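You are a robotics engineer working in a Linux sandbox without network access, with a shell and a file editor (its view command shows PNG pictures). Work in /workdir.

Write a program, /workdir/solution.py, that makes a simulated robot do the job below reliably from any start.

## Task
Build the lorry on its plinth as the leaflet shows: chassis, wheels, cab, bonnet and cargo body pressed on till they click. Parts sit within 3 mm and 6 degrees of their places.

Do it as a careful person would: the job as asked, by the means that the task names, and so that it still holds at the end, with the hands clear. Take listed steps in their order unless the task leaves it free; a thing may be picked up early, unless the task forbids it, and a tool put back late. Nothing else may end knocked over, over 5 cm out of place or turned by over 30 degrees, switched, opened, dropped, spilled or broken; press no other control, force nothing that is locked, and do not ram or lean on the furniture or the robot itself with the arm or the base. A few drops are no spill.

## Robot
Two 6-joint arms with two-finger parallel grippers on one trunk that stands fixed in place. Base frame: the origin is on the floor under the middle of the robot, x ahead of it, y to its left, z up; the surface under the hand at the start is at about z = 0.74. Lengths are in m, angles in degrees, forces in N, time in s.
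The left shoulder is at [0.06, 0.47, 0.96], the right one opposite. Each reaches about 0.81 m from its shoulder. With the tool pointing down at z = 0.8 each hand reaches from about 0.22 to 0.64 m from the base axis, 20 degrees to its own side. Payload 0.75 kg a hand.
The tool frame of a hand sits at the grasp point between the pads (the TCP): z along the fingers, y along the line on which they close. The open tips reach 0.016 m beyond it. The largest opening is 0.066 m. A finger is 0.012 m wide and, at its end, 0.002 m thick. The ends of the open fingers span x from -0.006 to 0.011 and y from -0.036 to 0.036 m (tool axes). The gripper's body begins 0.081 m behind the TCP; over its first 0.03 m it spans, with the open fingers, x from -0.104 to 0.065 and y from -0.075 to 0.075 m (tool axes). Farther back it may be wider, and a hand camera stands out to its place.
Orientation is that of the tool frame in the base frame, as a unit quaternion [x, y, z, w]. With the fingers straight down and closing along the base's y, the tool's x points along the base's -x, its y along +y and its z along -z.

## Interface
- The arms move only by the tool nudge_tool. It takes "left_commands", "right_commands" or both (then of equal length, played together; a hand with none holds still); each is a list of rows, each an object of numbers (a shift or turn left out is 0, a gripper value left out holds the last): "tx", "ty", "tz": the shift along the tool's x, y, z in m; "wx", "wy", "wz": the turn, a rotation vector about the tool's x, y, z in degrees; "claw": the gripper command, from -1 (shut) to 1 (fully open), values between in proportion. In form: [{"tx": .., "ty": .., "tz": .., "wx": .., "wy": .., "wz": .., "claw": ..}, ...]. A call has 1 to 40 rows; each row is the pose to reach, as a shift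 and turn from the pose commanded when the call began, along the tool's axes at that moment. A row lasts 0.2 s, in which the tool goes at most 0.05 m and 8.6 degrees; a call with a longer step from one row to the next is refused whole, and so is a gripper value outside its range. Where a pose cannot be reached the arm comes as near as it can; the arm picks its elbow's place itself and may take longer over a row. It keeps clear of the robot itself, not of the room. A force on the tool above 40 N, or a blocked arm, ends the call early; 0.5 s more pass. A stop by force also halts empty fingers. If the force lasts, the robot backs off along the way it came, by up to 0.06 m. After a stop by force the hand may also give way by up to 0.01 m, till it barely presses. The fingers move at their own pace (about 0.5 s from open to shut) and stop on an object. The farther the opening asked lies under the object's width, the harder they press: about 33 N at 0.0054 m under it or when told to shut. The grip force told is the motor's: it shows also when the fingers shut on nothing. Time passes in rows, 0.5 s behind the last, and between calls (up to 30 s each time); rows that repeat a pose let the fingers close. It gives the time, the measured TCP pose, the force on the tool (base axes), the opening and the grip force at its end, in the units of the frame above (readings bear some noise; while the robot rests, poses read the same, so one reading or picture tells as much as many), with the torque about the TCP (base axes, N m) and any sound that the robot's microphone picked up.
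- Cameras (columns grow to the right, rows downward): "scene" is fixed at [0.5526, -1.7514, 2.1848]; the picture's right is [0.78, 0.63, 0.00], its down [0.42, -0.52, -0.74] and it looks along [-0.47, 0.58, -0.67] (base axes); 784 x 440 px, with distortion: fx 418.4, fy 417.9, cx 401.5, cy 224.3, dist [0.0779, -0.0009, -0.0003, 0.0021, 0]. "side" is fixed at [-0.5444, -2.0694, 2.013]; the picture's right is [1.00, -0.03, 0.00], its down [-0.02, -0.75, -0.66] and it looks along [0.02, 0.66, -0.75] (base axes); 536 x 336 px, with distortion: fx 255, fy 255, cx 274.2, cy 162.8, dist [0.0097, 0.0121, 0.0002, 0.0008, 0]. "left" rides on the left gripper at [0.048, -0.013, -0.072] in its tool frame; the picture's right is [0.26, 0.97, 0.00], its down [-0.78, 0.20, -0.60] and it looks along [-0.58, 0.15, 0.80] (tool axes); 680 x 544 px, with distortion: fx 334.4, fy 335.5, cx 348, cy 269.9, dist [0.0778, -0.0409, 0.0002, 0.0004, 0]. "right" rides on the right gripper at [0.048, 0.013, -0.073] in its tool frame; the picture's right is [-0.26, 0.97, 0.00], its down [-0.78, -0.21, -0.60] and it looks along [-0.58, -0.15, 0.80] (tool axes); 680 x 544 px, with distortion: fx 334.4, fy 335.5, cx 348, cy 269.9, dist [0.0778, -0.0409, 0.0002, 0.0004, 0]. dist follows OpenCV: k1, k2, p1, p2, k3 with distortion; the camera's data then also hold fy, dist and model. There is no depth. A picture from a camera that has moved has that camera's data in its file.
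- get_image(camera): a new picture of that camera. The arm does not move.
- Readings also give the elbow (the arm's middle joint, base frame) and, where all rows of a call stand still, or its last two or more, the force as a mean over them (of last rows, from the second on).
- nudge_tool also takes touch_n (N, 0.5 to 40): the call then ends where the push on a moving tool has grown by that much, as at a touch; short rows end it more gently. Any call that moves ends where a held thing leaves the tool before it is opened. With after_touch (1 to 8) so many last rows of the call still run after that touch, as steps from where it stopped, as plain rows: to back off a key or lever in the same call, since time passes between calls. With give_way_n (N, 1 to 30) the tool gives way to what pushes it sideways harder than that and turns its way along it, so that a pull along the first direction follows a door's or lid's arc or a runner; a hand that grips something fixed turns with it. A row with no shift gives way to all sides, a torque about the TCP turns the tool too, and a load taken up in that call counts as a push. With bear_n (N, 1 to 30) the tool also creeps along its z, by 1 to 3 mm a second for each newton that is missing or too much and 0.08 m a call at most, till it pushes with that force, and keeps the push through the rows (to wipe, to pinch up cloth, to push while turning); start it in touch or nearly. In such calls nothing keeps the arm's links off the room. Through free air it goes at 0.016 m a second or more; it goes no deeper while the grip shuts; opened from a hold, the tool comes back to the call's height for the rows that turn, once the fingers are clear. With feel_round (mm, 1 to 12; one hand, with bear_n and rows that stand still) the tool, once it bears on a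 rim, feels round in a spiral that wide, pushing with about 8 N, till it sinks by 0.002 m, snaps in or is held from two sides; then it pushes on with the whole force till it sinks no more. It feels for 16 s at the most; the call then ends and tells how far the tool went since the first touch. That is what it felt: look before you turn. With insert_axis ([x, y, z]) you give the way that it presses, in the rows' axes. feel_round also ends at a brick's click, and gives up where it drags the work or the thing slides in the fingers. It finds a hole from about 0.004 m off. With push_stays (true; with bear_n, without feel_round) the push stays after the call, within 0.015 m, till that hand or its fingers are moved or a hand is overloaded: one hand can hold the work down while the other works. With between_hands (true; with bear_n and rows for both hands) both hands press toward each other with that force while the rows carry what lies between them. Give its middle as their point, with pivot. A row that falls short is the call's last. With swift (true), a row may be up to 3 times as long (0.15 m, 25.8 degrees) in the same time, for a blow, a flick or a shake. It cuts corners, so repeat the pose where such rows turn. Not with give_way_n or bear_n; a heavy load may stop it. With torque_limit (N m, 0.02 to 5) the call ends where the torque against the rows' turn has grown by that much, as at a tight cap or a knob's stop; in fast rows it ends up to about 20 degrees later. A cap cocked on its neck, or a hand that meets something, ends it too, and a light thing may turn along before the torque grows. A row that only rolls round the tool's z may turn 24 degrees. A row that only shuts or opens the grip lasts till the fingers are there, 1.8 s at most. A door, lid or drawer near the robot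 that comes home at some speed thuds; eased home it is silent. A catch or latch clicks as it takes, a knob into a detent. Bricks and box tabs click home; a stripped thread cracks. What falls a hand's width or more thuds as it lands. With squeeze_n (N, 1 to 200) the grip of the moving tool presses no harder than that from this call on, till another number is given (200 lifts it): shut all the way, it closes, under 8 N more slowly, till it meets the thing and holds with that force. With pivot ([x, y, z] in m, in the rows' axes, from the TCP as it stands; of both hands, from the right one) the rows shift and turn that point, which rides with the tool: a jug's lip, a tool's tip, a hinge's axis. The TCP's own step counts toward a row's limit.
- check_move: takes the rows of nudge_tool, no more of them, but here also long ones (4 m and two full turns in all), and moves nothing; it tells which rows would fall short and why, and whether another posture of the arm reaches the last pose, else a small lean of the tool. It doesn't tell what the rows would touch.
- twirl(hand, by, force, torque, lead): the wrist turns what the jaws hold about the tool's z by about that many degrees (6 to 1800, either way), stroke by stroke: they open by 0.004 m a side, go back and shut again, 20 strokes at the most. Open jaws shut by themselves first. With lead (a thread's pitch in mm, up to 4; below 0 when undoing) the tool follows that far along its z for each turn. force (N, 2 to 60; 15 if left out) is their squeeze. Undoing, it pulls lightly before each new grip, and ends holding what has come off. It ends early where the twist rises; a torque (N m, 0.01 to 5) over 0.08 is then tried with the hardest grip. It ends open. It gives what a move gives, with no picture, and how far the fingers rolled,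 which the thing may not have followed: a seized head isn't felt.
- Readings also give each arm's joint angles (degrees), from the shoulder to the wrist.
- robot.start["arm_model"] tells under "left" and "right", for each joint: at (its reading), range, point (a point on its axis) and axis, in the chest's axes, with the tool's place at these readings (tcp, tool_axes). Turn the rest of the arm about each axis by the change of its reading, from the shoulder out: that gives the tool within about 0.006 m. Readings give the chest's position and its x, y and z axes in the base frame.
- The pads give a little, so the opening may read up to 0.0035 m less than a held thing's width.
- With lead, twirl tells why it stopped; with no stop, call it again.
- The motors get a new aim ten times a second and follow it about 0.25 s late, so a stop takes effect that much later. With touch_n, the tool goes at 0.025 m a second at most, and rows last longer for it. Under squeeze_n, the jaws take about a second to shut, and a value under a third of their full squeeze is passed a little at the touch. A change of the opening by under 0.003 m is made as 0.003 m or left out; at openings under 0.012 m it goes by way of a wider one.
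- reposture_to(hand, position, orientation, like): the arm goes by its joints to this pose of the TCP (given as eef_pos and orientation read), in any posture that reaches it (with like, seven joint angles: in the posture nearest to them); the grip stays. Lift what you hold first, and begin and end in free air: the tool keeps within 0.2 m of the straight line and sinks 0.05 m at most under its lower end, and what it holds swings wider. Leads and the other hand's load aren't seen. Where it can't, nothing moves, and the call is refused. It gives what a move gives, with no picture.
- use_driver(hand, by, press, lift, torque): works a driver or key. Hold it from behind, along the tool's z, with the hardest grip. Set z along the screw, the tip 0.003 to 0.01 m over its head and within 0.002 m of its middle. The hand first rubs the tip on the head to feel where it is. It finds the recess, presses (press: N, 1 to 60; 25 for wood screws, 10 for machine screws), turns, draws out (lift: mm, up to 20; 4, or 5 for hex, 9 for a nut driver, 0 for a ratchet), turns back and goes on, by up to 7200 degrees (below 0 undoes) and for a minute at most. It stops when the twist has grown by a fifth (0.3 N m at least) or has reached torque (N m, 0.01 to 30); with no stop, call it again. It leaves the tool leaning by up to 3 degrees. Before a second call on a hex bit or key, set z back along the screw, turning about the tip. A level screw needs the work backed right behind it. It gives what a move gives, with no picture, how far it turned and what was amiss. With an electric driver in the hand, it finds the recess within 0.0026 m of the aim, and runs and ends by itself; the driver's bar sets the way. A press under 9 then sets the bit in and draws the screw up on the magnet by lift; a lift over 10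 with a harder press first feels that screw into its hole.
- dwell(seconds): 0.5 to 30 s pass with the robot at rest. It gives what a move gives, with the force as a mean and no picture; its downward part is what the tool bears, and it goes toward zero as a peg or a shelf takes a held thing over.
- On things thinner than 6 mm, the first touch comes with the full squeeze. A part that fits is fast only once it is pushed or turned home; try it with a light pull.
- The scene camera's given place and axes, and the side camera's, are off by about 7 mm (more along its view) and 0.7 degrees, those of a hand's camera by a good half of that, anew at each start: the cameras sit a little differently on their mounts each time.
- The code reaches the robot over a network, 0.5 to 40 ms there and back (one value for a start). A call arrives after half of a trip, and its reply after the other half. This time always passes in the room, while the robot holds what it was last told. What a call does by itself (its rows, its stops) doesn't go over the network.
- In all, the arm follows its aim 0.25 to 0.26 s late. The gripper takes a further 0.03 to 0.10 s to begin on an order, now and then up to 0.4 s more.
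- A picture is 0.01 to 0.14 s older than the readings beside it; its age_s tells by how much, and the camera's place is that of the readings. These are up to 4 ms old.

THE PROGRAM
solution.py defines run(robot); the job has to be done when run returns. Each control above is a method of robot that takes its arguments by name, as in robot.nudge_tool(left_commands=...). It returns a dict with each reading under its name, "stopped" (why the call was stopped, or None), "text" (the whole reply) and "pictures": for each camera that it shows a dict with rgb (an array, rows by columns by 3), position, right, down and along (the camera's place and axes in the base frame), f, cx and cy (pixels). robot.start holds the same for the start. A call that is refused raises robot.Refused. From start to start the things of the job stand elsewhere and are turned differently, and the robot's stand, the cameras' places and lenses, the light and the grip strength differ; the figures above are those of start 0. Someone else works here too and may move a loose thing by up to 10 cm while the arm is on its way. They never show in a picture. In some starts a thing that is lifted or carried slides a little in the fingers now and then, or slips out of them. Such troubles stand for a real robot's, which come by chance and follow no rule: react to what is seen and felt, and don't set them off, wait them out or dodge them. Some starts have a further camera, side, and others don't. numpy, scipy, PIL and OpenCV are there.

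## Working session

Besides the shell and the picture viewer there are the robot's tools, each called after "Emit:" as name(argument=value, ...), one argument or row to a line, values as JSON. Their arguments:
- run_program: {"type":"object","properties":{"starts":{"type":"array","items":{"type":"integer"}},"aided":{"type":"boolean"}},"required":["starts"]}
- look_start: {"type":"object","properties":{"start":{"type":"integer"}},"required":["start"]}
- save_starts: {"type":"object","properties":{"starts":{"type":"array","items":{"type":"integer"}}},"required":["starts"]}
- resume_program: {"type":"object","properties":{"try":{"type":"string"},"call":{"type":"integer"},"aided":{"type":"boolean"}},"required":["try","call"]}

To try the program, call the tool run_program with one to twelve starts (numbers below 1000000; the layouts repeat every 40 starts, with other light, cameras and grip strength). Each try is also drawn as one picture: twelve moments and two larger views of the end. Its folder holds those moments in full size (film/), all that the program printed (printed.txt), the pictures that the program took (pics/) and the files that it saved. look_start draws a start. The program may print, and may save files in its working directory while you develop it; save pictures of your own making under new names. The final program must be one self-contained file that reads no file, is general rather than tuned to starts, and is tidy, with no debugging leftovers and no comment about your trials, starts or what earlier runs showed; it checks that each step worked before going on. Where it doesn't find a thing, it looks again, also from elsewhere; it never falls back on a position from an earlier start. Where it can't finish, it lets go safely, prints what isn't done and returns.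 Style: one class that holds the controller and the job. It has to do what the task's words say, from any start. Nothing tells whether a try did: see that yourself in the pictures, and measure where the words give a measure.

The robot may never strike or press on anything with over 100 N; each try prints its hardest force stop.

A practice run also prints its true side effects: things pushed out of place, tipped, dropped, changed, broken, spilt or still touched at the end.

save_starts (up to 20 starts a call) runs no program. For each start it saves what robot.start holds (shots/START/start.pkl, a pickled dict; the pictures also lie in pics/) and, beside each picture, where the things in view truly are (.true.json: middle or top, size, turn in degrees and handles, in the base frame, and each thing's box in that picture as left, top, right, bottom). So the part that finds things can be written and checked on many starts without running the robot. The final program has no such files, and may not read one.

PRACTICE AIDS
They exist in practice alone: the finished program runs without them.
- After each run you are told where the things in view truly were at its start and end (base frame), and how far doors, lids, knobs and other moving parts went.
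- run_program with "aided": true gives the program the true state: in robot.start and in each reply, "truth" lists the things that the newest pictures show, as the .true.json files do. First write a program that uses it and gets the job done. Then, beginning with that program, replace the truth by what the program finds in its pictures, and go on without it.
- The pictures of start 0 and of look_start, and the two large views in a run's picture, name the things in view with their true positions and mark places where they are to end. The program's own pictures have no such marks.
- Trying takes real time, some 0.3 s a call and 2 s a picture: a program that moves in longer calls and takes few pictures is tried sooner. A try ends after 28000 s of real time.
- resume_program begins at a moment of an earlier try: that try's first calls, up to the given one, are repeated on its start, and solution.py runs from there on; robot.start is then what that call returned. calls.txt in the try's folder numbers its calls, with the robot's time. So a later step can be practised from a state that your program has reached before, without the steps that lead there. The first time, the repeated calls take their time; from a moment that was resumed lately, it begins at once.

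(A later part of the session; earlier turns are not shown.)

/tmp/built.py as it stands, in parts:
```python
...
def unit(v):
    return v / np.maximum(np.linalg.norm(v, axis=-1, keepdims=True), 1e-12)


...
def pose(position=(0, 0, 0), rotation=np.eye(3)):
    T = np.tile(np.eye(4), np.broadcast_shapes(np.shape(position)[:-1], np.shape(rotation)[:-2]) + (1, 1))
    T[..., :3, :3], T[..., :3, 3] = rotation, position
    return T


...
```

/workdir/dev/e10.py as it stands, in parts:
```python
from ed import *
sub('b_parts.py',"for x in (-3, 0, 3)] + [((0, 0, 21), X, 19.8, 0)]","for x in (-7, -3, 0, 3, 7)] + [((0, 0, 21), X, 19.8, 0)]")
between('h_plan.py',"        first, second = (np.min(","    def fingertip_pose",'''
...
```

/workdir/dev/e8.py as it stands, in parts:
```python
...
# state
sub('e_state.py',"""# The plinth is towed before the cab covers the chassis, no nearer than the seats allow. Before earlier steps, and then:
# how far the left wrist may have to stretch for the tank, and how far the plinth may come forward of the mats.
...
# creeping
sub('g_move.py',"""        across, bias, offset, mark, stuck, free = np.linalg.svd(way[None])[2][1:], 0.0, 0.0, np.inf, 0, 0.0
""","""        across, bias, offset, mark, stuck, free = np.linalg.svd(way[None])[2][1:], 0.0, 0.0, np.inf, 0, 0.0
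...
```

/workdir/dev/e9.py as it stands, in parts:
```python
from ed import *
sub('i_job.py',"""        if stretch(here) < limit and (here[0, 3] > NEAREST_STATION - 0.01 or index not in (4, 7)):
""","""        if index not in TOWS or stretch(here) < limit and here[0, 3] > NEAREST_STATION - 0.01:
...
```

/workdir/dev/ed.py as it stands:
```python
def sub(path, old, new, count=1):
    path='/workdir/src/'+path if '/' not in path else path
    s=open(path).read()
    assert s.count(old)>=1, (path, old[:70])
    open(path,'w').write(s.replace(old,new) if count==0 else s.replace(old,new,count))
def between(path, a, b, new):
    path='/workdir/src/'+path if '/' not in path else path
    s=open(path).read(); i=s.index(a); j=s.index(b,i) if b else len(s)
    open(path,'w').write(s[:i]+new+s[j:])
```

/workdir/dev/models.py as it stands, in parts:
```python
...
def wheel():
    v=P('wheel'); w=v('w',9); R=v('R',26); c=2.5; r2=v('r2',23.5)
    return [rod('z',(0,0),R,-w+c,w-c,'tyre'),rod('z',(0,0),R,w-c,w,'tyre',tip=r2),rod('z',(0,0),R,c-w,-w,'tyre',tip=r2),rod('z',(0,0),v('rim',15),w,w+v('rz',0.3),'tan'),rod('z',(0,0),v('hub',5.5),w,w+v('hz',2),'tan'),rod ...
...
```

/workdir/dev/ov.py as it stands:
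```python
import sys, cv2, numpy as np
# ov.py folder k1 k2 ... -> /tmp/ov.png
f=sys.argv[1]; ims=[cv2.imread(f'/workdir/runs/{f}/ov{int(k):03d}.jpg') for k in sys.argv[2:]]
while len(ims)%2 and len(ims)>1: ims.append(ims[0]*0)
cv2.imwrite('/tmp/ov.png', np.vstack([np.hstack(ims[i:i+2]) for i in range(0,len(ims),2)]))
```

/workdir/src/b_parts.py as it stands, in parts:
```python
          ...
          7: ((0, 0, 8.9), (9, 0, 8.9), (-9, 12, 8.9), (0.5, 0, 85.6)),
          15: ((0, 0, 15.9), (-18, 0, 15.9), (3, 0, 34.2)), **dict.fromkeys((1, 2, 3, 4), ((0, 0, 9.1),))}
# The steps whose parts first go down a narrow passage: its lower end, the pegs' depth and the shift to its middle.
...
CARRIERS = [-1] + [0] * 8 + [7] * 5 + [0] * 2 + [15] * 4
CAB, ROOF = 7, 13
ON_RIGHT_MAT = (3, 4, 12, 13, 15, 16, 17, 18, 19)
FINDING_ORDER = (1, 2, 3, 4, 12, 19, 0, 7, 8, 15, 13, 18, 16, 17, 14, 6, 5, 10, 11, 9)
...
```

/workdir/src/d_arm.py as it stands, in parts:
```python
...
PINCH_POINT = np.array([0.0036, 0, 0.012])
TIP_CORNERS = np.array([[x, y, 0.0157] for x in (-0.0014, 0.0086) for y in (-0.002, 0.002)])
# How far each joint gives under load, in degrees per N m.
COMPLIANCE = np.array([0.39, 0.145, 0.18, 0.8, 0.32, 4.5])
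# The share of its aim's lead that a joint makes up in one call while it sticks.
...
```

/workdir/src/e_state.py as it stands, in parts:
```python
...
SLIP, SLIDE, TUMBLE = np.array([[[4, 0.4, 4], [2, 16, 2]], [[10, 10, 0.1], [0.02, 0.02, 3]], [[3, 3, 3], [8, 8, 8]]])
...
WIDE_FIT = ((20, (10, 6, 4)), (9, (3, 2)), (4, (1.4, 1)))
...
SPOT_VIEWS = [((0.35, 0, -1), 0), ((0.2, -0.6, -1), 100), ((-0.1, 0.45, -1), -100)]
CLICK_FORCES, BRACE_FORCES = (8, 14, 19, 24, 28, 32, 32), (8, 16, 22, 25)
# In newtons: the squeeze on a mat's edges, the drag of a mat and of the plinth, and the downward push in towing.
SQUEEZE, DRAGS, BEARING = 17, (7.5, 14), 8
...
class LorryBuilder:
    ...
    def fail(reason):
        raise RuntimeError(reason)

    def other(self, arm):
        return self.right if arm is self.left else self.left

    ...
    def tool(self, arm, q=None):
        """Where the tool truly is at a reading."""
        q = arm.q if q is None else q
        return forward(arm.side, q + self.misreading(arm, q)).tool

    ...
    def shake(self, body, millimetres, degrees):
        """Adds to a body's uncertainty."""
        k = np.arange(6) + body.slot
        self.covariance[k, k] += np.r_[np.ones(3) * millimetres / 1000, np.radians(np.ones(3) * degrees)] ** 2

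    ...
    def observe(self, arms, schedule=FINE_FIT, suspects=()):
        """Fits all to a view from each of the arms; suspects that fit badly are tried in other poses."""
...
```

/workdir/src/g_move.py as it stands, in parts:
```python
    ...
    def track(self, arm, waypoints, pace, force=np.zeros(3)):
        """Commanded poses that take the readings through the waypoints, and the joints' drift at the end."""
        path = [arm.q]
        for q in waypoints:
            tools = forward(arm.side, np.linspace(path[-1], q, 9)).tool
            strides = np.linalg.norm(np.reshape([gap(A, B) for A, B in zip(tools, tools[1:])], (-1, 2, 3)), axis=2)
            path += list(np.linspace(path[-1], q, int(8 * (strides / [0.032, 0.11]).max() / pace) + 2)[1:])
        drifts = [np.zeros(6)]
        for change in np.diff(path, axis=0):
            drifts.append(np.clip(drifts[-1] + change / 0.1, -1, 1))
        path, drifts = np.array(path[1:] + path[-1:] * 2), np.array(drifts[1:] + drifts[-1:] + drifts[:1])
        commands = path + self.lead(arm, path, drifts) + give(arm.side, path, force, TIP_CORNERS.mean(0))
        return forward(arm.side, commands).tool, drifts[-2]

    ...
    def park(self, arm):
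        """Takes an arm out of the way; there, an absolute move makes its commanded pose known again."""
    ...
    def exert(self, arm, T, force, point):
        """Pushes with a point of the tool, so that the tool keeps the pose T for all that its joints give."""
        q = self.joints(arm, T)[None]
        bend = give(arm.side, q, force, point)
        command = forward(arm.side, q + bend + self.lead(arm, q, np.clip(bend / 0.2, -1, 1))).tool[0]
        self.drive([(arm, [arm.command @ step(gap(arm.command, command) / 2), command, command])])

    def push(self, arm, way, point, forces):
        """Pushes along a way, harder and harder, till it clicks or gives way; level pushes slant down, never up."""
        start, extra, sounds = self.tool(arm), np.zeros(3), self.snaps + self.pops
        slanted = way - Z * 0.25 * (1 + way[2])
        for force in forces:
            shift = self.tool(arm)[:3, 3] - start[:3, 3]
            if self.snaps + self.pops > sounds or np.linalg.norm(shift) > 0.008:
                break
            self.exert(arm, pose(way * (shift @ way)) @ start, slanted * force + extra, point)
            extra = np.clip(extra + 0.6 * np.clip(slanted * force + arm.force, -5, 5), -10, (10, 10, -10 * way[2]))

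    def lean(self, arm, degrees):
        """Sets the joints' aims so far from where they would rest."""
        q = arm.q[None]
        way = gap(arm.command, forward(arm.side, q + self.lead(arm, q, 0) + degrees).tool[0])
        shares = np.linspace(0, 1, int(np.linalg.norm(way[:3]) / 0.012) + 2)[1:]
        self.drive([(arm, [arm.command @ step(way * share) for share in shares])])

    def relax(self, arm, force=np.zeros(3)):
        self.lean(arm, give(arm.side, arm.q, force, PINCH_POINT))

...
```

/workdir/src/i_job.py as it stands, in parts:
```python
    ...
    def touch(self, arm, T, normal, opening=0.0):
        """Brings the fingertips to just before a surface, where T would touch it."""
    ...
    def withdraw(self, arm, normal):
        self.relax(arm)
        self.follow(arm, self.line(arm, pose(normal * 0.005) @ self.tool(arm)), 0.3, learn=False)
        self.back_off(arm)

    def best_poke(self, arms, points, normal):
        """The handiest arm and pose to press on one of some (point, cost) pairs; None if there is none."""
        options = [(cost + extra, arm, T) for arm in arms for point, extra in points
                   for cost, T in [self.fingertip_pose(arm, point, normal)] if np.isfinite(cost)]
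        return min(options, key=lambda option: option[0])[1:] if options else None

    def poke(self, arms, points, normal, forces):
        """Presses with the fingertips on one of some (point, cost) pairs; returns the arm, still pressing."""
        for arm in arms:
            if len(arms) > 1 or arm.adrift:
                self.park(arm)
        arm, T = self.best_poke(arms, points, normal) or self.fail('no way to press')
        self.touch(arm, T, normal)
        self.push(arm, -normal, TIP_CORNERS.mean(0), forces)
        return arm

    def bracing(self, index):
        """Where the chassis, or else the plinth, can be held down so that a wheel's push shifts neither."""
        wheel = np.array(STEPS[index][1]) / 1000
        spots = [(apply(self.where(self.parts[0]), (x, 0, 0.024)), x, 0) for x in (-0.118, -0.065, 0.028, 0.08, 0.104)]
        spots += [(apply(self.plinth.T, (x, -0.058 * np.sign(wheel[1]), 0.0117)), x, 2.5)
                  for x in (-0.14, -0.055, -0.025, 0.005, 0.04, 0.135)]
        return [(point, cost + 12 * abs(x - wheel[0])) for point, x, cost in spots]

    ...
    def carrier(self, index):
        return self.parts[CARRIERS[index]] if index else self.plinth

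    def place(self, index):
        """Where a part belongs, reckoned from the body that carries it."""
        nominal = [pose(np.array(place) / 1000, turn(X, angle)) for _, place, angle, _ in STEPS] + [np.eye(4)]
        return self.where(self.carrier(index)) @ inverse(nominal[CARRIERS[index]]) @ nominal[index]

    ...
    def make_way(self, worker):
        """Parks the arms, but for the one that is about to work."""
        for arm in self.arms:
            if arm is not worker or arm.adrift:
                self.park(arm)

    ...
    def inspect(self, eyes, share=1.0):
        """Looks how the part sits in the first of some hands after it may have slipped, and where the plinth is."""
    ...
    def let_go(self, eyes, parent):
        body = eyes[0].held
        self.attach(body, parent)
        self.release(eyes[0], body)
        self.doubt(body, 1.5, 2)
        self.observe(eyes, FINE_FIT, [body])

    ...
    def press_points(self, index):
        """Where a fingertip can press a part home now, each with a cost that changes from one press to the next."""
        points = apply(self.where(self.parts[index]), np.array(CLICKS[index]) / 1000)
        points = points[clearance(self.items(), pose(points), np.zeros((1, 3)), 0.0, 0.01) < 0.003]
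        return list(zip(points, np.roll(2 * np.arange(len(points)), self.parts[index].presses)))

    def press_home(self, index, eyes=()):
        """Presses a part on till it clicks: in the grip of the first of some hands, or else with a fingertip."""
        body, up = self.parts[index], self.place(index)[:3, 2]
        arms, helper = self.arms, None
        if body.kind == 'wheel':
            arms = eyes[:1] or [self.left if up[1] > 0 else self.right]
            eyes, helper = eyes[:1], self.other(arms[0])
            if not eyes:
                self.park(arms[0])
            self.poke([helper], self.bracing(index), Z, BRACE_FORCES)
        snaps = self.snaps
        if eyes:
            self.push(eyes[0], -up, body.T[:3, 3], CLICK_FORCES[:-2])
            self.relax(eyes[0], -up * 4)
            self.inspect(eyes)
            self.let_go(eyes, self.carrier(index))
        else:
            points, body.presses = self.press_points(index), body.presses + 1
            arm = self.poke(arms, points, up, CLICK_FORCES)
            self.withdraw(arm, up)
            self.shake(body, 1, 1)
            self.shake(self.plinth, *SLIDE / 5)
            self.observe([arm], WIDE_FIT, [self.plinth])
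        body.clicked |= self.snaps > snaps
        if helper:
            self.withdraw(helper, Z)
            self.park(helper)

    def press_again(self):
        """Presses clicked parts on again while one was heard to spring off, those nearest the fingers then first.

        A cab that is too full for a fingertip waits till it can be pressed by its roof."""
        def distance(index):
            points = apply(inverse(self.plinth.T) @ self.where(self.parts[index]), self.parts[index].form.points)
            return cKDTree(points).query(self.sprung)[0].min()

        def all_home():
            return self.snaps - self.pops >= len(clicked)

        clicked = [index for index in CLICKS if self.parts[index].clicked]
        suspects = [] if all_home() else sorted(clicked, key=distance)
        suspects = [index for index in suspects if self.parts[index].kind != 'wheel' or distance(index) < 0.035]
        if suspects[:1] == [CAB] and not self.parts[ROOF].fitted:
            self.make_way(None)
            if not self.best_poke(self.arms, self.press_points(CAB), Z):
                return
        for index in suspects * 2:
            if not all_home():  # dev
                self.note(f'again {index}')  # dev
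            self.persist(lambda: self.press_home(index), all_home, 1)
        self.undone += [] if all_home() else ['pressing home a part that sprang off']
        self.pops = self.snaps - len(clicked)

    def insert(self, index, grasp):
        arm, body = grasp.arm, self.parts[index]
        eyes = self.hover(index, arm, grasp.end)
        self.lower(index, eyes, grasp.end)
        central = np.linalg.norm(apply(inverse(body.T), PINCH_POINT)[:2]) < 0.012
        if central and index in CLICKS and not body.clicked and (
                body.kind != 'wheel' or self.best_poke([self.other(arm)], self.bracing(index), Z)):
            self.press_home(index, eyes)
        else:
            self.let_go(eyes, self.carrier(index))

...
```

```bash
cd /workdir && cat > /tmp/e3.py <<'EOF'
from ed import *
sub('d_arm.py', "TIP_CORNERS = np.array([[x, y, 0.0157] for x in (-0.0014, 0.0086) for y in (-0.002, 0.002)])\n",
    "TIP_CORNERS = np.array([[x, y, 0.0157] for x in (-0.0014, 0.0086) for y in (-0.002, 0.002)])\nTIP = TIP_CORNERS.mean(0)\n")
sub('g_move.py', "force, TIP_CORNERS.mean(0))", "force, TIP)")
between('g_move.py', "    def push(self, arm, way, point, forces):", "    def lean(", '''    def push(self, arm, way, point, forces):
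        """Pushes along a way, harder and harder, till it clicks or gives way; level pushes slant down, never up."""
        start, extra, sounds = self.tool(arm), np.zeros(3), self.snaps + self.pops
        slanted = way - Z * 0.25 * (1 + way[2])
        for force in forces:
            shift = self.tool(arm)[:3, 3] - start[:3, 3]
            ahead, slip = way * (shift @ way), shift - way * (shift @ way)
            if self.snaps + self.pops > sounds or np.linalg.norm(ahead + 0.6 * slip) > 0.008:
                break
            wanted = slanted * force - SLIP_STIFFNESS * slip
            self.exert(arm, pose(ahead) @ start, wanted + extra, point)
            extra = np.clip(extra + 0.6 * np.clip(wanted + arm.force, -5, 5), -10, (10, 10, -10 * way[2]))

''')
sub('e_state.py', "CLICK_FORCES, BRACE_FORCES = (8, 14, 19, 24, 28, 32, 32), (8, 16, 22, 25)\n",
    "# The rising forces of a press and of the hand that braces against it, and the newtons that meet a metre of slip.\nCLICK_FORCES, BRACE_FORCES, SLIP_STIFFNESS = (8, 14, 19, 24, 28, 32, 32), (8, 16, 22, 27), 700\n")
between('i_job.py', "    def poke(self, arms, points, normal, forces):", "    def bracing(", '''    def poise(self, arms, points, normal):
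        """Brings the handiest of some arms to touch one of some (point, cost) pairs; returns that arm."""
        arm, T = self.best_poke(arms, points, normal) or self.fail('no way to press')
        self.touch(arm, T, normal)
        return arm

''')
sub('i_job.py', "cost + 12 * abs(x - wheel[0])", "cost + 20 * abs(x - wheel[0])")
between('i_job.py', "    def press_home(self, index, eyes=()):", "    def press_again(", '''    def press_home(self, index, eyes=()):
        """Presses a part on till it clicks: in the grip of the first of some hands, or else with a fingertip."""
        body, up, helper = self.parts[index], self.place(index)[:3, 2], None
        if eyes:
            arm, point = eyes[0], body.T[:3, 3]
        else:
            points, body.presses = self.press_points(index), body.presses + 1
            self.make_way(None)
            arm, point = self.poise([arm for arm in self.arms if arm.side * up[1] > -0.5], points, up), TIP
        if index in ROAD_WHEELS:
            helper, eyes = self.poise([self.other(arm)], self.bracing(index), Z), eyes[:1]
            self.push(helper, unit(0.25 * up - Z), TIP, BRACE_FORCES)
        snaps = self.snaps
        self.push(arm, -up, point, CLICK_FORCES[:-1 if helper else -2] if eyes else CLICK_FORCES)
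        body.clicked |= self.snaps > snaps
        if eyes:
            self.relax(arm, -up * 4)
            self.inspect(eyes)
            self.let_go(eyes, self.carrier(index))
        else:
            self.withdraw(arm, up)
            self.shake(body, 1, 1)
            self.shake(self.plinth, *SLIDE / 5)
            self.observe([arm], WIDE_FIT, [self.plinth])
        body.clicked |= self.snaps > snaps
        if helper:
            self.withdraw(helper, Z)
            self.park(helper)

''')
sub('i_job.py', """                body.kind != 'wheel' or self.best_poke([self.other(arm)], self.bracing(index), Z)):""",
    """                index not in ROAD_WHEELS or self.best_poke([self.other(arm)], self.bracing(index), Z)):""")
sub('i_job.py', """                break
            self.press_home(index)
""", """                break
            body.refused = body.presses > 1
            self.press_home(index)
""")
sub('b_parts.py', "**dict.fromkeys((1, 2, 3, 4), ((0, 0, 9.1),))}", "**dict.fromkeys((1, 2, 3, 4, 18), ((0, 0, 9.1),))}")
sub('b_parts.py', "CAB, ROOF = 7, 13\n", "ROAD_WHEELS, CAB, ROOF = (1, 2, 3, 4), 7, 13\n")
EOF
dev/py /tmp/e3.py; grep -n "self.poke\b\|self.poke(" src/*.py; awk '/11 seat: plan/,/12 windscreen: plan/' runs/033_start40/log.txt | grep -vE "nudge_|truth" | cut -c1-250
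```

```text
 1413 11 seat: plan left 6.0 regrasp False hands 0 [-5.9 -0.  42.6] [173.9   0.   46.6]
  look [190] tool [ 0.3 -0.8 -0.1] plinth [0. 0. 0.] left:0.72/537 seat:0.71/253 tank:0.66/192
  look [191] tool [ 0.2 -0.1  0.2] plinth [0. 0. 0.] left:0.73/432 seat:0.68/207 tank:0.63/232
  look [192] tool [-0.1 -0.4 -0.1] plinth [0. 0. 0.] left:0.72/452 seat:0.66/213 tank:0.65/254
  look [193] tool [-0.4  0.4 -0.7] plinth [ 0.3 -0.4  0. ] hand [ 0.  -0.1  0.4  0.2 -0.4 -0. ] left:0.69/92 righ:0.62/147 plin:0.64/2021 stee:0.38/88 seat:0.57/198 roof:0.75/247 carg:0.58/241 drum:0.70/175
  look [194, 195] tool [ 0.2  0.  -0. ] plinth [-0.1 -0.   0. ] hand [ 0.3  0.1 -0.5  0.4  0.3  0. ] left:0.63/248 righ:0.60/148 plin:0.60/4338 stee:0.33/230 seat:0.54/369 roof:0.73/159 carg:0.57/177 drum:0.71/173
  look [196, 197] tool [-0.2  0.1 -0. ] plinth [ 0.  0. -0.] hand [-0.  -0.  -0.1  0.1  0.  -0. ] left:0.63/240 righ:0.61/146 plin:0.60/4505 stee:0.33/240 seat:0.55/340 roof:0.72/169 carg:0.57/192 drum:0.70/180
 1474 11 seat: before [-1.1 -3.9 66.7] [0.4 0.  0.1]
  creep e50 n50 (left/aside/press) 53.0/0.7/-1 51.6/0.3/0 48.7/1.0/0 48.1/0.9/-2 46.7/0.6/0 44.3/0.2/2 40.2/0.2/0 35.7/0.6/0 32.1/0.5/2 27.0/0.6/0 21.4/0.5/0 18.2/0.5/1 14.6/0.2/0 11.2/1.3/2 6.4/1.0/0 2.1/0.5/0 -2.7/0.4/0
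  look [198, 199] tool [-0.   0.3 -0.2] plinth [-0.2  0.   0. ] hand [-0.   0.  -0.   0.  -0.   0.1] left:0.59/225 righ:0.57/137 plin:0.59/4388 stee:0.30/138 seat:0.43/148 seat:0.52/227 roof:0.74/69 carg:0.54/127 drum:0.66/74
 1513 11 seat: crept [-1.7 -4.4 11. ] [0.8 0.1 0.2]
  look [200, 201] tool [-0.1 -0.1 -0. ] plinth [-0.1  0.   0. ] hand [ 0.   0.  -0.   0.1  0.   0.1] left:0.59/226 righ:0.58/138 plin:0.58/4406 stee:0.30/138 seat:0.42/144 seat:0.51/222 roof:0.74/77 carg:0.53/119 drum:0.64/73
 1518 11 seat: before [-0.5 -0.6 12.6] [0.4 0.2 0.4]
  creep e9 n160 (left/aside/press) 11.7/1.1/-0 10.2/1.1/-0 8.8/0.9/0 7.2/0.8/-0 7.0/1.7/1 6.9/2.0/5 6.9/0.7/-5 6.3/0.3/3 6.0/0.5/4 5.8/0.8/10 5.7/0.8/7 5.6/0.9/8 5.6/1.2/9 5.5/1.5/10 5.4/2.0/12
  look [202, 203] tool [-0.3 -0.2 -0.5] plinth [ 0.4 -0.1 -0. ] hand [ 0.   0.   0.1  0.  -0.6  0.2] left:0.61/228 righ:0.61/121 plin:0.58/4276 stee:0.30/136 seat:0.43/156 seat:0.48/218 roof:0.78/72 carg:0.54/114 drum:0.61/71
 1635 11 seat: crept [-0.4 -0.8  5.8] [0.2 0.2 0.3]
  look [204, 205] tool [-0.1  0.3 -0.1] plinth [-0.1 -0.1  0. ] hand [-0.1  0.1  0.1  0.4  0.   0.5] left:0.61/229 righ:0.58/139 plin:0.58/4404 stee:0.30/135 seat:0.45/132 seat:0.51/218 roof:0.72/100 carg:0.55/115 drum:0.63/78
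  look [206, 207] tool [-0. -0. -0.] plinth [-0.  0. -0.] hand [ 0.   0.1 -0.   0.2  0.   0.2] left:0.62/230 righ:0.58/138 plin:0.58/4406 stee:0.31/135 seat:0.50/221 roof:0.73/99 carg:0.54/115 drum:0.63/78
 1642 11 seat: before [ 0.2 -1.1 13.2] [1.1 0.  0.1]
  creep e9 n124 (left/aside/press) 11.0/1.2/-1 10.0/1.4/0 9.5/1.4/-4 9.3/1.4/0 6.5/1.0/1 6.3/0.8/4 6.0/0.4/4 5.9/0.5/9 5.8/0.7/10 5.8/0.9/10 5.9/1.0/8 5.8/1.1/8 5.7/1.2/9 5.7/1.2/10 5.6/1.4/10 5.7/1.6/12
  look [208, 209] tool [-0.4 -0.1 -0.1] plinth [ 0.4 -0.  -0.1] hand [ 0.   0.   0.   0.1 -0.1  0.2] left:0.60/234 righ:0.61/118 plin:0.58/4319 stee:0.31/137 seat:0.43/157 seat:0.48/223 roof:0.70/88 carg:0.51/115 drum:0.64/76
 1734 11 seat: crept [-0.7 -0.9  5.7] [-0.1  0.1 -0.4]
  look [210, 211] tool [ 0.   0.2 -0. ] plinth [-0.1 -0.1  0. ] hand [-0.   0.1  0.   0.4  0.2  0.4] left:0.63/233 righ:0.58/129 plin:0.59/4420 stee:0.33/136 seat:0.44/141 seat:0.51/228 roof:0.70/110 carg:0.55/115 drum:0.66/90
  look [212, 213] tool [ 0.  -0.  -0.1] plinth [-0.  0.  0.] hand [ 0.   0.  -0.   0.2 -0.   0.1] left:0.62/234 righ:0.57/129 plin:0.59/4426 stee:0.33/136 seat:0.44/142 seat:0.50/229 roof:0.70/110 carg:0.55/115 drum:0.66/92
 1741 11 seat: before [-0.7 -0.5 13.6] [ 0.7 -0.1 -0.4]
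  creep e9 n83 (left/aside/press) 13.1/1.0/1 12.2/1.2/-1 11.6/1.0/-0 10.7/1.1/0 10.2/1.1/0 9.9/1.2/1 9.1/1.1/1 6.3/1.3/3 6.3/1.7/3 6.2/1.8/2 6.2/1.7/3 6.2/1.9/5 6.3/2.0/2 6.1/1.3/2 6.1/0.7/3 5.9/1.4/11 5.9/1.7/12
  look [214, 215] tool [-0.1  0.1 -0.4] plinth [ 0.1  0.1 -0. ] hand [ 0.6 -0.  -0.4 -0.1 -2.6  0.2] left:0.62/236 righ:0.61/115 plin:0.58/4312 stee:0.31/136 seat:0.44/156 seat:0.49/227 roof:0.70/102 carg:0.52/120 drum:0.64/81
 1803 11 seat: crept [-1.7 -1.   6.6] [ 0.4  1.8 -2. ]
  look [216, 217] tool [-0.   0.1 -0. ] plinth [ 0.  -0.1 -0. ] hand [ 0.   0.  -0.  -0.  -0.   0.2] left:0.61/240 righ:0.58/129 plin:0.59/4403 stee:0.30/136 seat:0.51/229 roof:0.67/126 carg:0.56/120 drum:0.69/118
 1808 11 seat: SETBACK RuntimeError('the seat does not go down') 
    at attempt><lambda>>fit>insert>lower>fail
  look [218] tool [-0.3  0.1  0.4] plinth [ 0.  -1.   0.1] hand [ 0.1 -0.1 -0.3 -0.3  0.1 -0.1] left:0.87/212 plin:0.46/179 seat:0.62/202
  creep e0 n13 (left/aside/press) 2.8/1.2/0 2.6/1.6/-0 2.4/1.6/-0 2.3/1.5/-1 2.1/1.4/0 2.0/1.2/-0 1.2/0.4/0 0.1/0.6/0 -0.7/0.3/0 -0.7/0.4/-0 -0.7/0.6/1 -0.7/0.6/2 -0.8/0.9/2
  look [219] tool [-0.2  0.3  0.6] plinth [-0.   0.1  0. ] left:0.87/223 plin:0.47/184 seat:0.70/271
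  look [220] tool [ 0.   0.3 -0.3] plinth [0.7 0.2 0.1] left:0.85/216 plin:0.54/752
  look [221] tool [ 0.1 -0.  -0.1] plinth [ 0.   0.1 -0.1] left:0.82/219 plin:0.51/1248 whee:0.34/172 bonn:0.34/99
  look [222] tool [-0.5  0.1  0.3] plinth [ 0. -0. -0.] left:0.87/177 plin:0.40/335 chas:0.30/166 whee:0.33/136
 1874 11 seat: judge seat found True sure True at [402.6 260.  770.3] up [ 0. -0. 10.] | 1984(c1735 s0.57 n784) 553(c1104 s0.28 n716) 493(c900 s0.31 n812) 388(c825 s0.27 n850) 
 1874 11 seat: plan left 4.5 regrasp False hands 0 [-1.2  0.  45.7] [  0.  142.5   0. ]
  look [223] tool [ 0.3 -0.1 -0.3] plinth [ 0.   0.  -0.1] left:0.88/169 plin:0.52/1618 whee:0.39/51 seat:0.61/294
  look [224] tool [ 0.1 -0.2  0.5] plinth [-0.  0. -0.] left:0.88/170 plin:0.49/1441 whee:0.44/165 whee:0.32/75 seat:0.57/346
  look [225] tool [-0.3  0.1  0.3] plinth [-0.  0. -0.] left:0.88/165 plin:0.49/1266 whee:0.45/347 whee:0.28/88 seat:0.47/353
  look [226] tool [-0.  -0.2 -0.6] plinth [-0.7  0.6 -0.2] hand [-0.6  0.  -0.3  0.3 -0.7 -0.3] left:0.76/158 righ:0.65/84 plin:0.64/497 seat:0.55/351 wind:0.58/63 roof:0.73/233 tank:0.61/152
  look [227, 228] tool [-0.1 -0.2 -0.3] plinth [ 0.2 -0.1 -0.1] hand [ 0.3 -0.1 -0.4 -0.1 -0.5 -0. ] left:0.75/388 righ:0.76/202 plin:0.62/2819 stee:0.41/175 seat:0.45/77 seat:0.56/589 wind:0.63/62 roof:0.72/234 tank:0.59/155 carg:0.74/301
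  look [229, 230] tool [-0.1 -0.1 -0.1] plinth [-0.  0. -0.] hand [-0.  -0.   0.  -0.1  0.1 -0. ] left:0.76/366 righ:0.75/178 plin:0.62/2905 stee:0.41/175 seat:0.54/579 wind:0.66/47 roof:0.71/217 tank:0.58/156 carg:0.75/295
 1919 11 seat: before [-1.4 -3.1 66.8] [0.3 0.2 0.4]
  creep e50 n49 (left/aside/press) 53.1/0.8/0 51.2/0.9/-0 48.7/0.4/0 47.1/0.7/0 43.9/0.4/0 38.3/1.3/0 36.3/0.6/1 32.8/0.4/1 28.0/0.6/0 24.1/0.5/0 21.5/1.2/0 17.8/1.2/0 14.7/1.1/0 9.9/0.3/0 6.0/0.2/0 1.6/0.3/0 -1.3/0.7/0
 1957 11 seat: search seat from 0.44 [0. 0. 0.] [0. 0. 0.]
  look [231, 232] tool [ 0.2 -0.3 -0.3] plinth [-0.  -0.1  0. ] hand [ 0.1  0.1 -0.   0.2 -0.6  0.1] left:0.78/281 righ:0.82/129 plin:0.59/3198 stee:0.37/373 seat:0.35/278 seat:0.44/414 roof:0.63/141 tank:0.59/161 carg:0.75/290
 1957 11 seat: crept [-0.9 -4.8 12.2] [ 0.3 -0.4  0.4]
 1963 11 seat: search seat from 0.44 [0. 0. 0.] [0. 0. 0.]
  look [233, 234] tool [0.  0.1 0.3] plinth [-0.  0.  0.] hand [-0.  -0.   0.   0.   0.   0.1] left:0.74/316 righ:0.82/125 plin:0.58/3226 stee:0.37/372 seat:0.35/293 seat:0.44/417 roof:0.63/108 tank:0.59/160 carg:0.75/290
 1963 11 seat: before [-1.5  0.4 11.7] [0.6 0.3 0.1]
  creep e9 n150 (left/aside/press) 10.5/1.1/1 9.7/1.2/-0 8.4/2.1/2 6.6/2.1/-1 6.7/1.5/-5 6.7/2.1/5 6.6/0.7/-3 5.9/0.8/6 5.7/1.0/8 5.4/1.4/9 5.1/1.3/8 5.0/1.4/9 5.0/1.5/10 4.9/1.5/11 4.9/1.8/12
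 2075 11 seat: search seat from 0.41 [ 1.   0.6 -0.2] [ 1.  -1.4 -0.9]
  look [235, 236] tool [-0.  -0.4 -0.8] plinth [ 0.6 -0.1 -0.1] hand [-0.  -0.4 -0.  -0.7 -1.5  1.9] left:0.76/282 righ:0.83/128 plin:0.60/3178 stee:0.38/397 seat:0.33/222 seat:0.43/342 roof:0.61/111 tank:0.57/164 carg:0.76/290
 2075 11 seat: crept [ 0.8 -0.6  5.8] [ 1.9 -1.6 -1.7]
  look [237, 238] tool [0.1 0.1 0.2] plinth [-0.2 -0.   0. ] hand [ 0.1  0.  -0.1 -0.1 -0.1 -0.5] left:0.77/319 righ:0.82/131 plin:0.59/3229 stee:0.35/372 seat:0.38/304 seat:0.48/443 roof:0.64/117 tank:0.60/164 carg:0.75/290
  look [239, 240] tool [0.1 0.2 0. ] plinth [ 0.  0. -0.] hand [-0. -0. -0. -0.  0. -0.] left:0.76/313 righ:0.82/130 plin:0.58/3249 stee:0.37/342 seat:0.36/332 seat:0.48/421 roof:0.65/116 tank:0.58/161 carg:0.75/290
 2084 11 seat: before [-0.8 -1.4 14. ] [-0.2  0.1  0.1]
  creep e9 n29 (left/aside/press) 13.9/1.7/0 13.8/1.5/-0 13.6/1.5/-0 13.5/1.5/-1 13.4/1.4/-1 13.3/1.4/-0 13.2/1.7/0 13.2/1.6/-1 13.1/1.6/-0 13.1/1.6/-0 13.1/1.6/-0 13.1/1.6/-1 13.1/1.6/-1 13.1/1.6/-1 13.1/1.6/-1
  look [241, 242] tool [-0.1 -0.3 -0.1] plinth [ 0.2  0.1 -0. ] hand [ 0.   0.  -0.1  0.  -0.  -0.1] left:0.76/313 righ:0.83/131 plin:0.58/3239 stee:0.36/351 seat:0.37/321 seat:0.47/448 roof:0.65/119 tank:0.59/164 carg:0.75/290
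 2108 11 seat: crept [-0.9 -1.9 13.2] [-0.4  0.3 -0.4]
  look [243, 244] tool [-0.1 -0.1  0. ] plinth [-0.  -0.1  0. ] hand [-0.1 -0.   0.   0.1  0.2 -0.1] left:0.76/313 righ:0.82/131 plin:0.58/3263 stee:0.36/352 seat:0.35/340 seat:0.47/448 roof:0.63/118 tank:0.59/164 carg:0.75/290
  look [245, 246] tool [-0.2 -0.1 -0.1] plinth [ 0.  0. -0.] hand [ 0. -0.  0.  0. -0.  0.] left:0.77/312 righ:0.82/131 plin:0.58/3257 stee:0.37/349 seat:0.35/341 seat:0.49/422 roof:0.63/118 tank:0.59/164 carg:0.75/290
 2113 11 seat: before [-1.3 -1.8 14. ] [-0.3  0.7 -0.4]
  creep e9 n30 (left/aside/press) 13.8/2.2/-0 13.7/2.2/-1 13.5/2.1/-2 13.2/2.2/-3 13.2/2.2/-2 13.2/2.2/-2 13.2/2.3/0 13.1/2.3/-0 13.1/2.2/-1 13.1/2.2/-1 13.1/2.3/0 13.1/2.2/0 13.1/2.3/0 13.1/2.3/1 13.1/2.4/-1
  look [247, 248] tool [-0.   0.  -0.4] plinth [ 0.2  0.1 -0. ] hand [-0.   0.   0.1  0.   0.1 -0.1] left:0.77/315 righ:0.82/131 plin:0.58/3261 stee:0.36/360 seat:0.35/336 seat:0.48/450 roof:0.65/119 tank:0.60/165 carg:0.75/290 drum:0.60/41
 2138 11 seat: crept [-1.5 -2.1 13.3] [-0.5  1.  -1. ]
  look [249, 250] tool [ 0. -0. -0.] plinth [-0.1 -0.1  0. ] hand [ 0.  -0.  -0.   0.  -0.  -0.1] left:0.76/315 righ:0.82/131 plin:0.58/3265 stee:0.35/358 seat:0.35/340 seat:0.48/450 roof:0.66/115 tank:0.59/165 carg:0.75/290
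 2141 11 seat: SETBACK RuntimeError('the seat does not go down') 
    at attempt><lambda>>fit>insert>lower>fail
  look [251] tool [ 0.4 -0.7 -0.4] plinth [0.3 0.6 0.3] hand [-0.4 -0.   0.6 -0.1  1.1 -0. ] left:0.87/149 plin:0.53/1105 whee:0.41/198 seat:0.53/348
  creep e0 n14 (left/aside/press) 4.5/1.0/0 4.5/0.9/-0 4.5/0.4/0 4.2/1.0/2 3.7/1.4/0 3.3/0.7/-1 2.6/0.6/0 1.3/0.3/0 0.6/0.4/-1 0.0/1.4/0 0.0/1.5/-1 -0.2/1.3/-1 -0.2/1.2/-1 -0.2/1.1/-1
  look [252] tool [ 0.1  0.4 -0.5] plinth [-0.  -0.1 -0.1] left:0.88/197 plin:0.53/1285 stee:0.31/48 seat:0.63/293
  look [253] tool [-0.2  0.3  0.2] plinth [0. 0. 0.] left:0.77/338
  look [254] tool [-0.7 -0.8 -0.2] plinth [-0.1 -0.3  0.1] left:0.88/206 plin:0.64/1127 drum:0.67/81
  look [255] tool [-0.3  0.1  0.4] plinth [-0. -0.  0.] left:0.81/335
 2223 11 seat: judge seat found True sure True at [443.2 341.1 769.8] up [ 0. -0. 10.] | 1995(c1778 s0.54 n873) 636(c1030 s0.34 n713) 497(c988 s0.28 n763) 267(c629 s0.26 n767) 
 2223 11 seat: plan left 4.6 regrasp False hands 0 [-5.9 -0.  42.6] [173.9   0.   46.6]
  look [256] tool [-0.1  0.1 -0.2] plinth [ 0. -0.  0.] left:0.70/261 seat:0.65/255
  look [257] tool [-0.2 -0.3  0. ] plinth [ 0. -0.  0.] left:0.85/112 seat:0.69/207
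  look [258] tool [ 0.   0.1 -0.1] plinth [-0. -0.  0.] left:0.87/106 seat:0.68/214
  look [259] tool [-0.2  0.5 -0.5] plinth [-0.  -0.1 -0.2] hand [-0.1 -0.5 -0.1  0.1 -0.2 -0.1] left:0.73/126 righ:0.61/147 plin:0.64/2046 stee:0.33/89 seat:0.60/195 roof:0.75/252 carg:0.58/240 drum:0.71/175
  look [260, 261] tool [-0.1  0.  -0.2] plinth [ 0.  -0.1  0. ] hand [ 0.2 -0.1 -0.5  0.   0.3  0.1] left:0.72/251 righ:0.69/214 plin:0.64/4248 stee:0.42/215 seat:0.44/116 seat:0.61/323 roof:0.74/255 tank:0.52/64 carg:0.60/237 drum:0.72/192
  look [262, 263] tool [ 0.3 -0.1  0.1] plinth [-0.  0.  0.] hand [-0. -0. -0. -0.  0. -0.] left:0.74/247 righ:0.69/210 plin:0.63/4345 stee:0.42/221 seat:0.43/127 seat:0.63/328 roof:0.74/236 tank:0.50/64 carg:0.58/253 drum:0.72/199
 2276 11 seat: before [-1.4 -3.1 66.7] [-0. -0. -0.]
  creep e50 n50 (left/aside/press) 52.3/2.0/0 50.6/1.3/-0 48.2/0.1/0 46.6/1.0/0 43.4/0.3/1 39.4/0.3/0 36.0/0.4/0 31.7/0.2/0 25.9/0.2/0 21.9/0.5/0 19.2/0.8/0 16.0/0.4/0 10.7/0.6/0 8.2/0.5/1 4.7/0.7/1 0.6/0.5/1 -1.5/0.6/1
  look [264, 265] tool [-0.4  0.2  0. ] plinth [-0.  0. -0.] hand [-0.2 -0.   0.3 -0.  -0.  -0.1] left:0.71/185 righ:0.69/198 plin:0.62/4206 stee:0.38/127 seat:0.39/233 seat:0.53/286 roof:0.77/72 tank:0.49/64 carg:0.55/123 drum:0.67/94
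 2315 11 seat: crept [-1.3 -4.7 11.3] [-0.   0.1  0.2]
  look [266, 267] tool [ 0.1 -0.  -0.2] plinth [-0.  0. -0.] hand [-0.   0.   0.1 -0.  -0.  -0. ] left:0.73/191 righ:0.67/202 plin:0.60/4200 stee:0.40/123 seat:0.39/247 seat:0.54/296 roof:0.76/62 tank:0.48/64 carg:0.49/112 drum:0.66/88
 2320 11 seat: before [-1.2  1.4 11.9] [0.6 0.3 0.3]
  creep e9 n78 (left/aside/press) 11.2/1.8/-1 9.1/0.1/0 6.9/1.0/0 6.0/0.8/0 5.5/0.8/6 5.5/1.4/8 5.4/1.4/7 5.4/1.6/8 5.5/1.6/8 5.5/1.6/9 5.3/2.0/9 5.1/2.2/10 5.0/2.1/9 4.9/2.1/9 4.9/2.2/11 4.9/2.4/12
  look [268, 269] tool [-0.   0.2 -0.1] plinth [ 0.2 -0.1  0. ] hand [ 0.4 -0.  -0.2 -0.1 -1.8  0.3] left:0.76/178 righ:0.70/193 plin:0.60/4073 stee:0.38/124 seat:0.40/237 seat:0.46/276 roof:0.76/57 tank:0.48/64 carg:0.48/91 drum:0.67/83
 2378 11 seat: crept [-0.1 -0.8  5.4] [1.  1.9 0.2]
 2382 11 seat: search seat from 0.39 [1.  0.4 0. ] [ 0.7 -4.  -0.2]
  look [270, 271] tool [-0.1 -0.1 -0.1] plinth [-0.1 -0.   0. ] hand [-0.  -0.   0.   0.4  0.   0.9] left:0.74/192 righ:0.68/207 plin:0.61/4233 stee:0.38/124 seat:0.42/232 seat:0.51/300 roof:0.76/65 tank:0.48/64 carg:0.48/108 drum:0.67/86
  look [272, 273] tool [-0.2  0.1  0.2] plinth [ 0.  0. -0.] hand [-0.1  0.   0.1 -0.  -0.  -0. ] left:0.72/197 righ:0.69/198 plin:0.60/4260 stee:0.39/124 seat:0.43/224 seat:0.52/295 roof:0.74/103 tank:0.48/64 carg:0.54/117 drum:0.67/96
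 2387 11 seat: before [-0.1  0.2 12.8] [0.1 0.1 0.1]
  creep e9 n27 (left/aside/press) 12.7/0.3/0 12.6/0.1/2 12.4/0.2/2 12.3/0.2/3 11.6/0.5/0 11.2/0.7/-0 10.8/0.9/0 10.6/1.0/-0 10.5/0.9/-1 10.4/0.8/-1 10.1/0.3/-1 10.0/0.2/0 9.9/0.2/1 8.5/0.4/0 8.4/0.4/1 6.6/0.1/0 6.1/0.1/0 5.6/0.4/0 4.6/0.1/0 2.8/0.1/0
  look [274, 275] tool [-0.1 -0.2 -0.5] plinth [ 0.1  0.1 -0. ] hand [ 0.2 -0.  -0.3 -0.1 -0.3  0. ] left:0.71/187 righ:0.73/182 plin:0.61/3948 stee:0.41/124 seat:0.40/252 seat:0.48/261 roof:0.77/72 tank:0.49/64 carg:0.51/98 drum:0.60/80
 2409 11 seat: crept [ 0.   0.2 -0.1] [0.3 0.2 0.1]
  look [276, 277] tool [-0.2  0.4 -0.1] plinth [ 0.1  0.1 -0. ] left:0.72/238 righ:0.67/200 plin:0.62/4802 seat:0.41/292 seat:0.57/336 roof:0.67/130 tank:0.48/64 carg:0.61/205 drum:0.70/172
 2416 11 seat: result [ 0.9 -0.6  2.2] score 0.57 click False 
 2416 12 windscreen: plan right 1.8 regrasp False hands 0 [-0.   9.1 37.6] [ 110.4 -110.4   29.6]
```

```bash
cd /workdir && python3 dev/ov.py 033_start40 202 203 235 236; cat dev/seatgap.py | head -50; cat dev/zoom.py
```

```text
exec(open('/workdir/dev/replay.py').read())
b=state(11); b.plinth.T=pose((0.42,0.07,TABLE))
for index in (10,11):
    for i,p in enumerate(b.parts[:index]):
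        T=b.place(i); p.parent=b.carrier(i); p.T=inverse(b.where(p.parent))@T
    body=b.parts[index]; g=body.form.grasps; goal=b.place(index); out=goal[:3,2]*0.078
    ends=b.both_ratings(body,goal,out,DROP_PLAY); items=b.obstacles([body]); levels=np.arange(0,0.05,0.003)
    for arm,e in zip(b.arms,ends):
        for k in np.flatnonzero(np.isfinite(e.costs)):
            rear=PASSAGES[index][1]/1000*(levels>0.012)
            T=goal@pose(np.outer(levels,Z)+np.outer(rear,X))@g.tools[k]
            gaps=b.room(arm,b.joints(arm,T),g.widths[k],items,0.006)
            print(index,arm.name,k,'pinch',apply(g.tools[k],PINCH_POINT)*1e3,'z',np.round(g.tools[k][:3,2],2),'x',np.round(g.tools[k][2,0],1),'cost %.1f+%.1f'%(e.costs[k],g.costs[k]),'min %.1f at %d, end %.1f'%(gaps.min()*1e3,levels[gaps.argmin()]*1e3,gaps[0]*1e3))
"""zoom.py folder index(part) k1 k2.. : crops round a part, raw and with the fitted outline (state of the NEXT view)"""
from snap import *
import pickle
folder,index=sys.argv[1],int(sys.argv[2]); ims=[]
for k in map(int,sys.argv[3:]):
    b,arm,view,tag=load(folder,k); view.noise=VIEW_NOISE/5; b.adjust([view]); body=b.parts[index]
    P=apply(inverse(b.camera(view))@b.where(body),np.vstack(body.form.corners)); uv=pixels(view,P); c=(uv.min(0)+uv.max(0))/2; h=np.ptp(uv,axis=0).max()/2*1.5+4
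    size=440; s=size/(2*h); M=np.array([[s,0,-s*(c[0]-h)],[0,s,-s*(c[1]-h)]]); im=cv2.warpAffine(view.rgb,M,(size,size),flags=cv2.INTER_CUBIC)
    im=(255*np.clip(im/160,0,1)**0.6).astype(np.uint8); items,owners=b.scene(view)
    e=outline(view,items,[i for i,o in enumerate(owners) if o is not None],max(1.0,7/s))
    for u,v in e.uv@M[:,:2].T+M[:,2]: cv2.circle(im,(int(round(u)),int(round(v))),1,(255,0,255),-1)
    cv2.putText(im,'%d %.2f'%(k,body.score),(5,20),0,0.6,(0,255,0),2); ims.append(im)
sheet(ims,3,'/tmp/ov.png')
```

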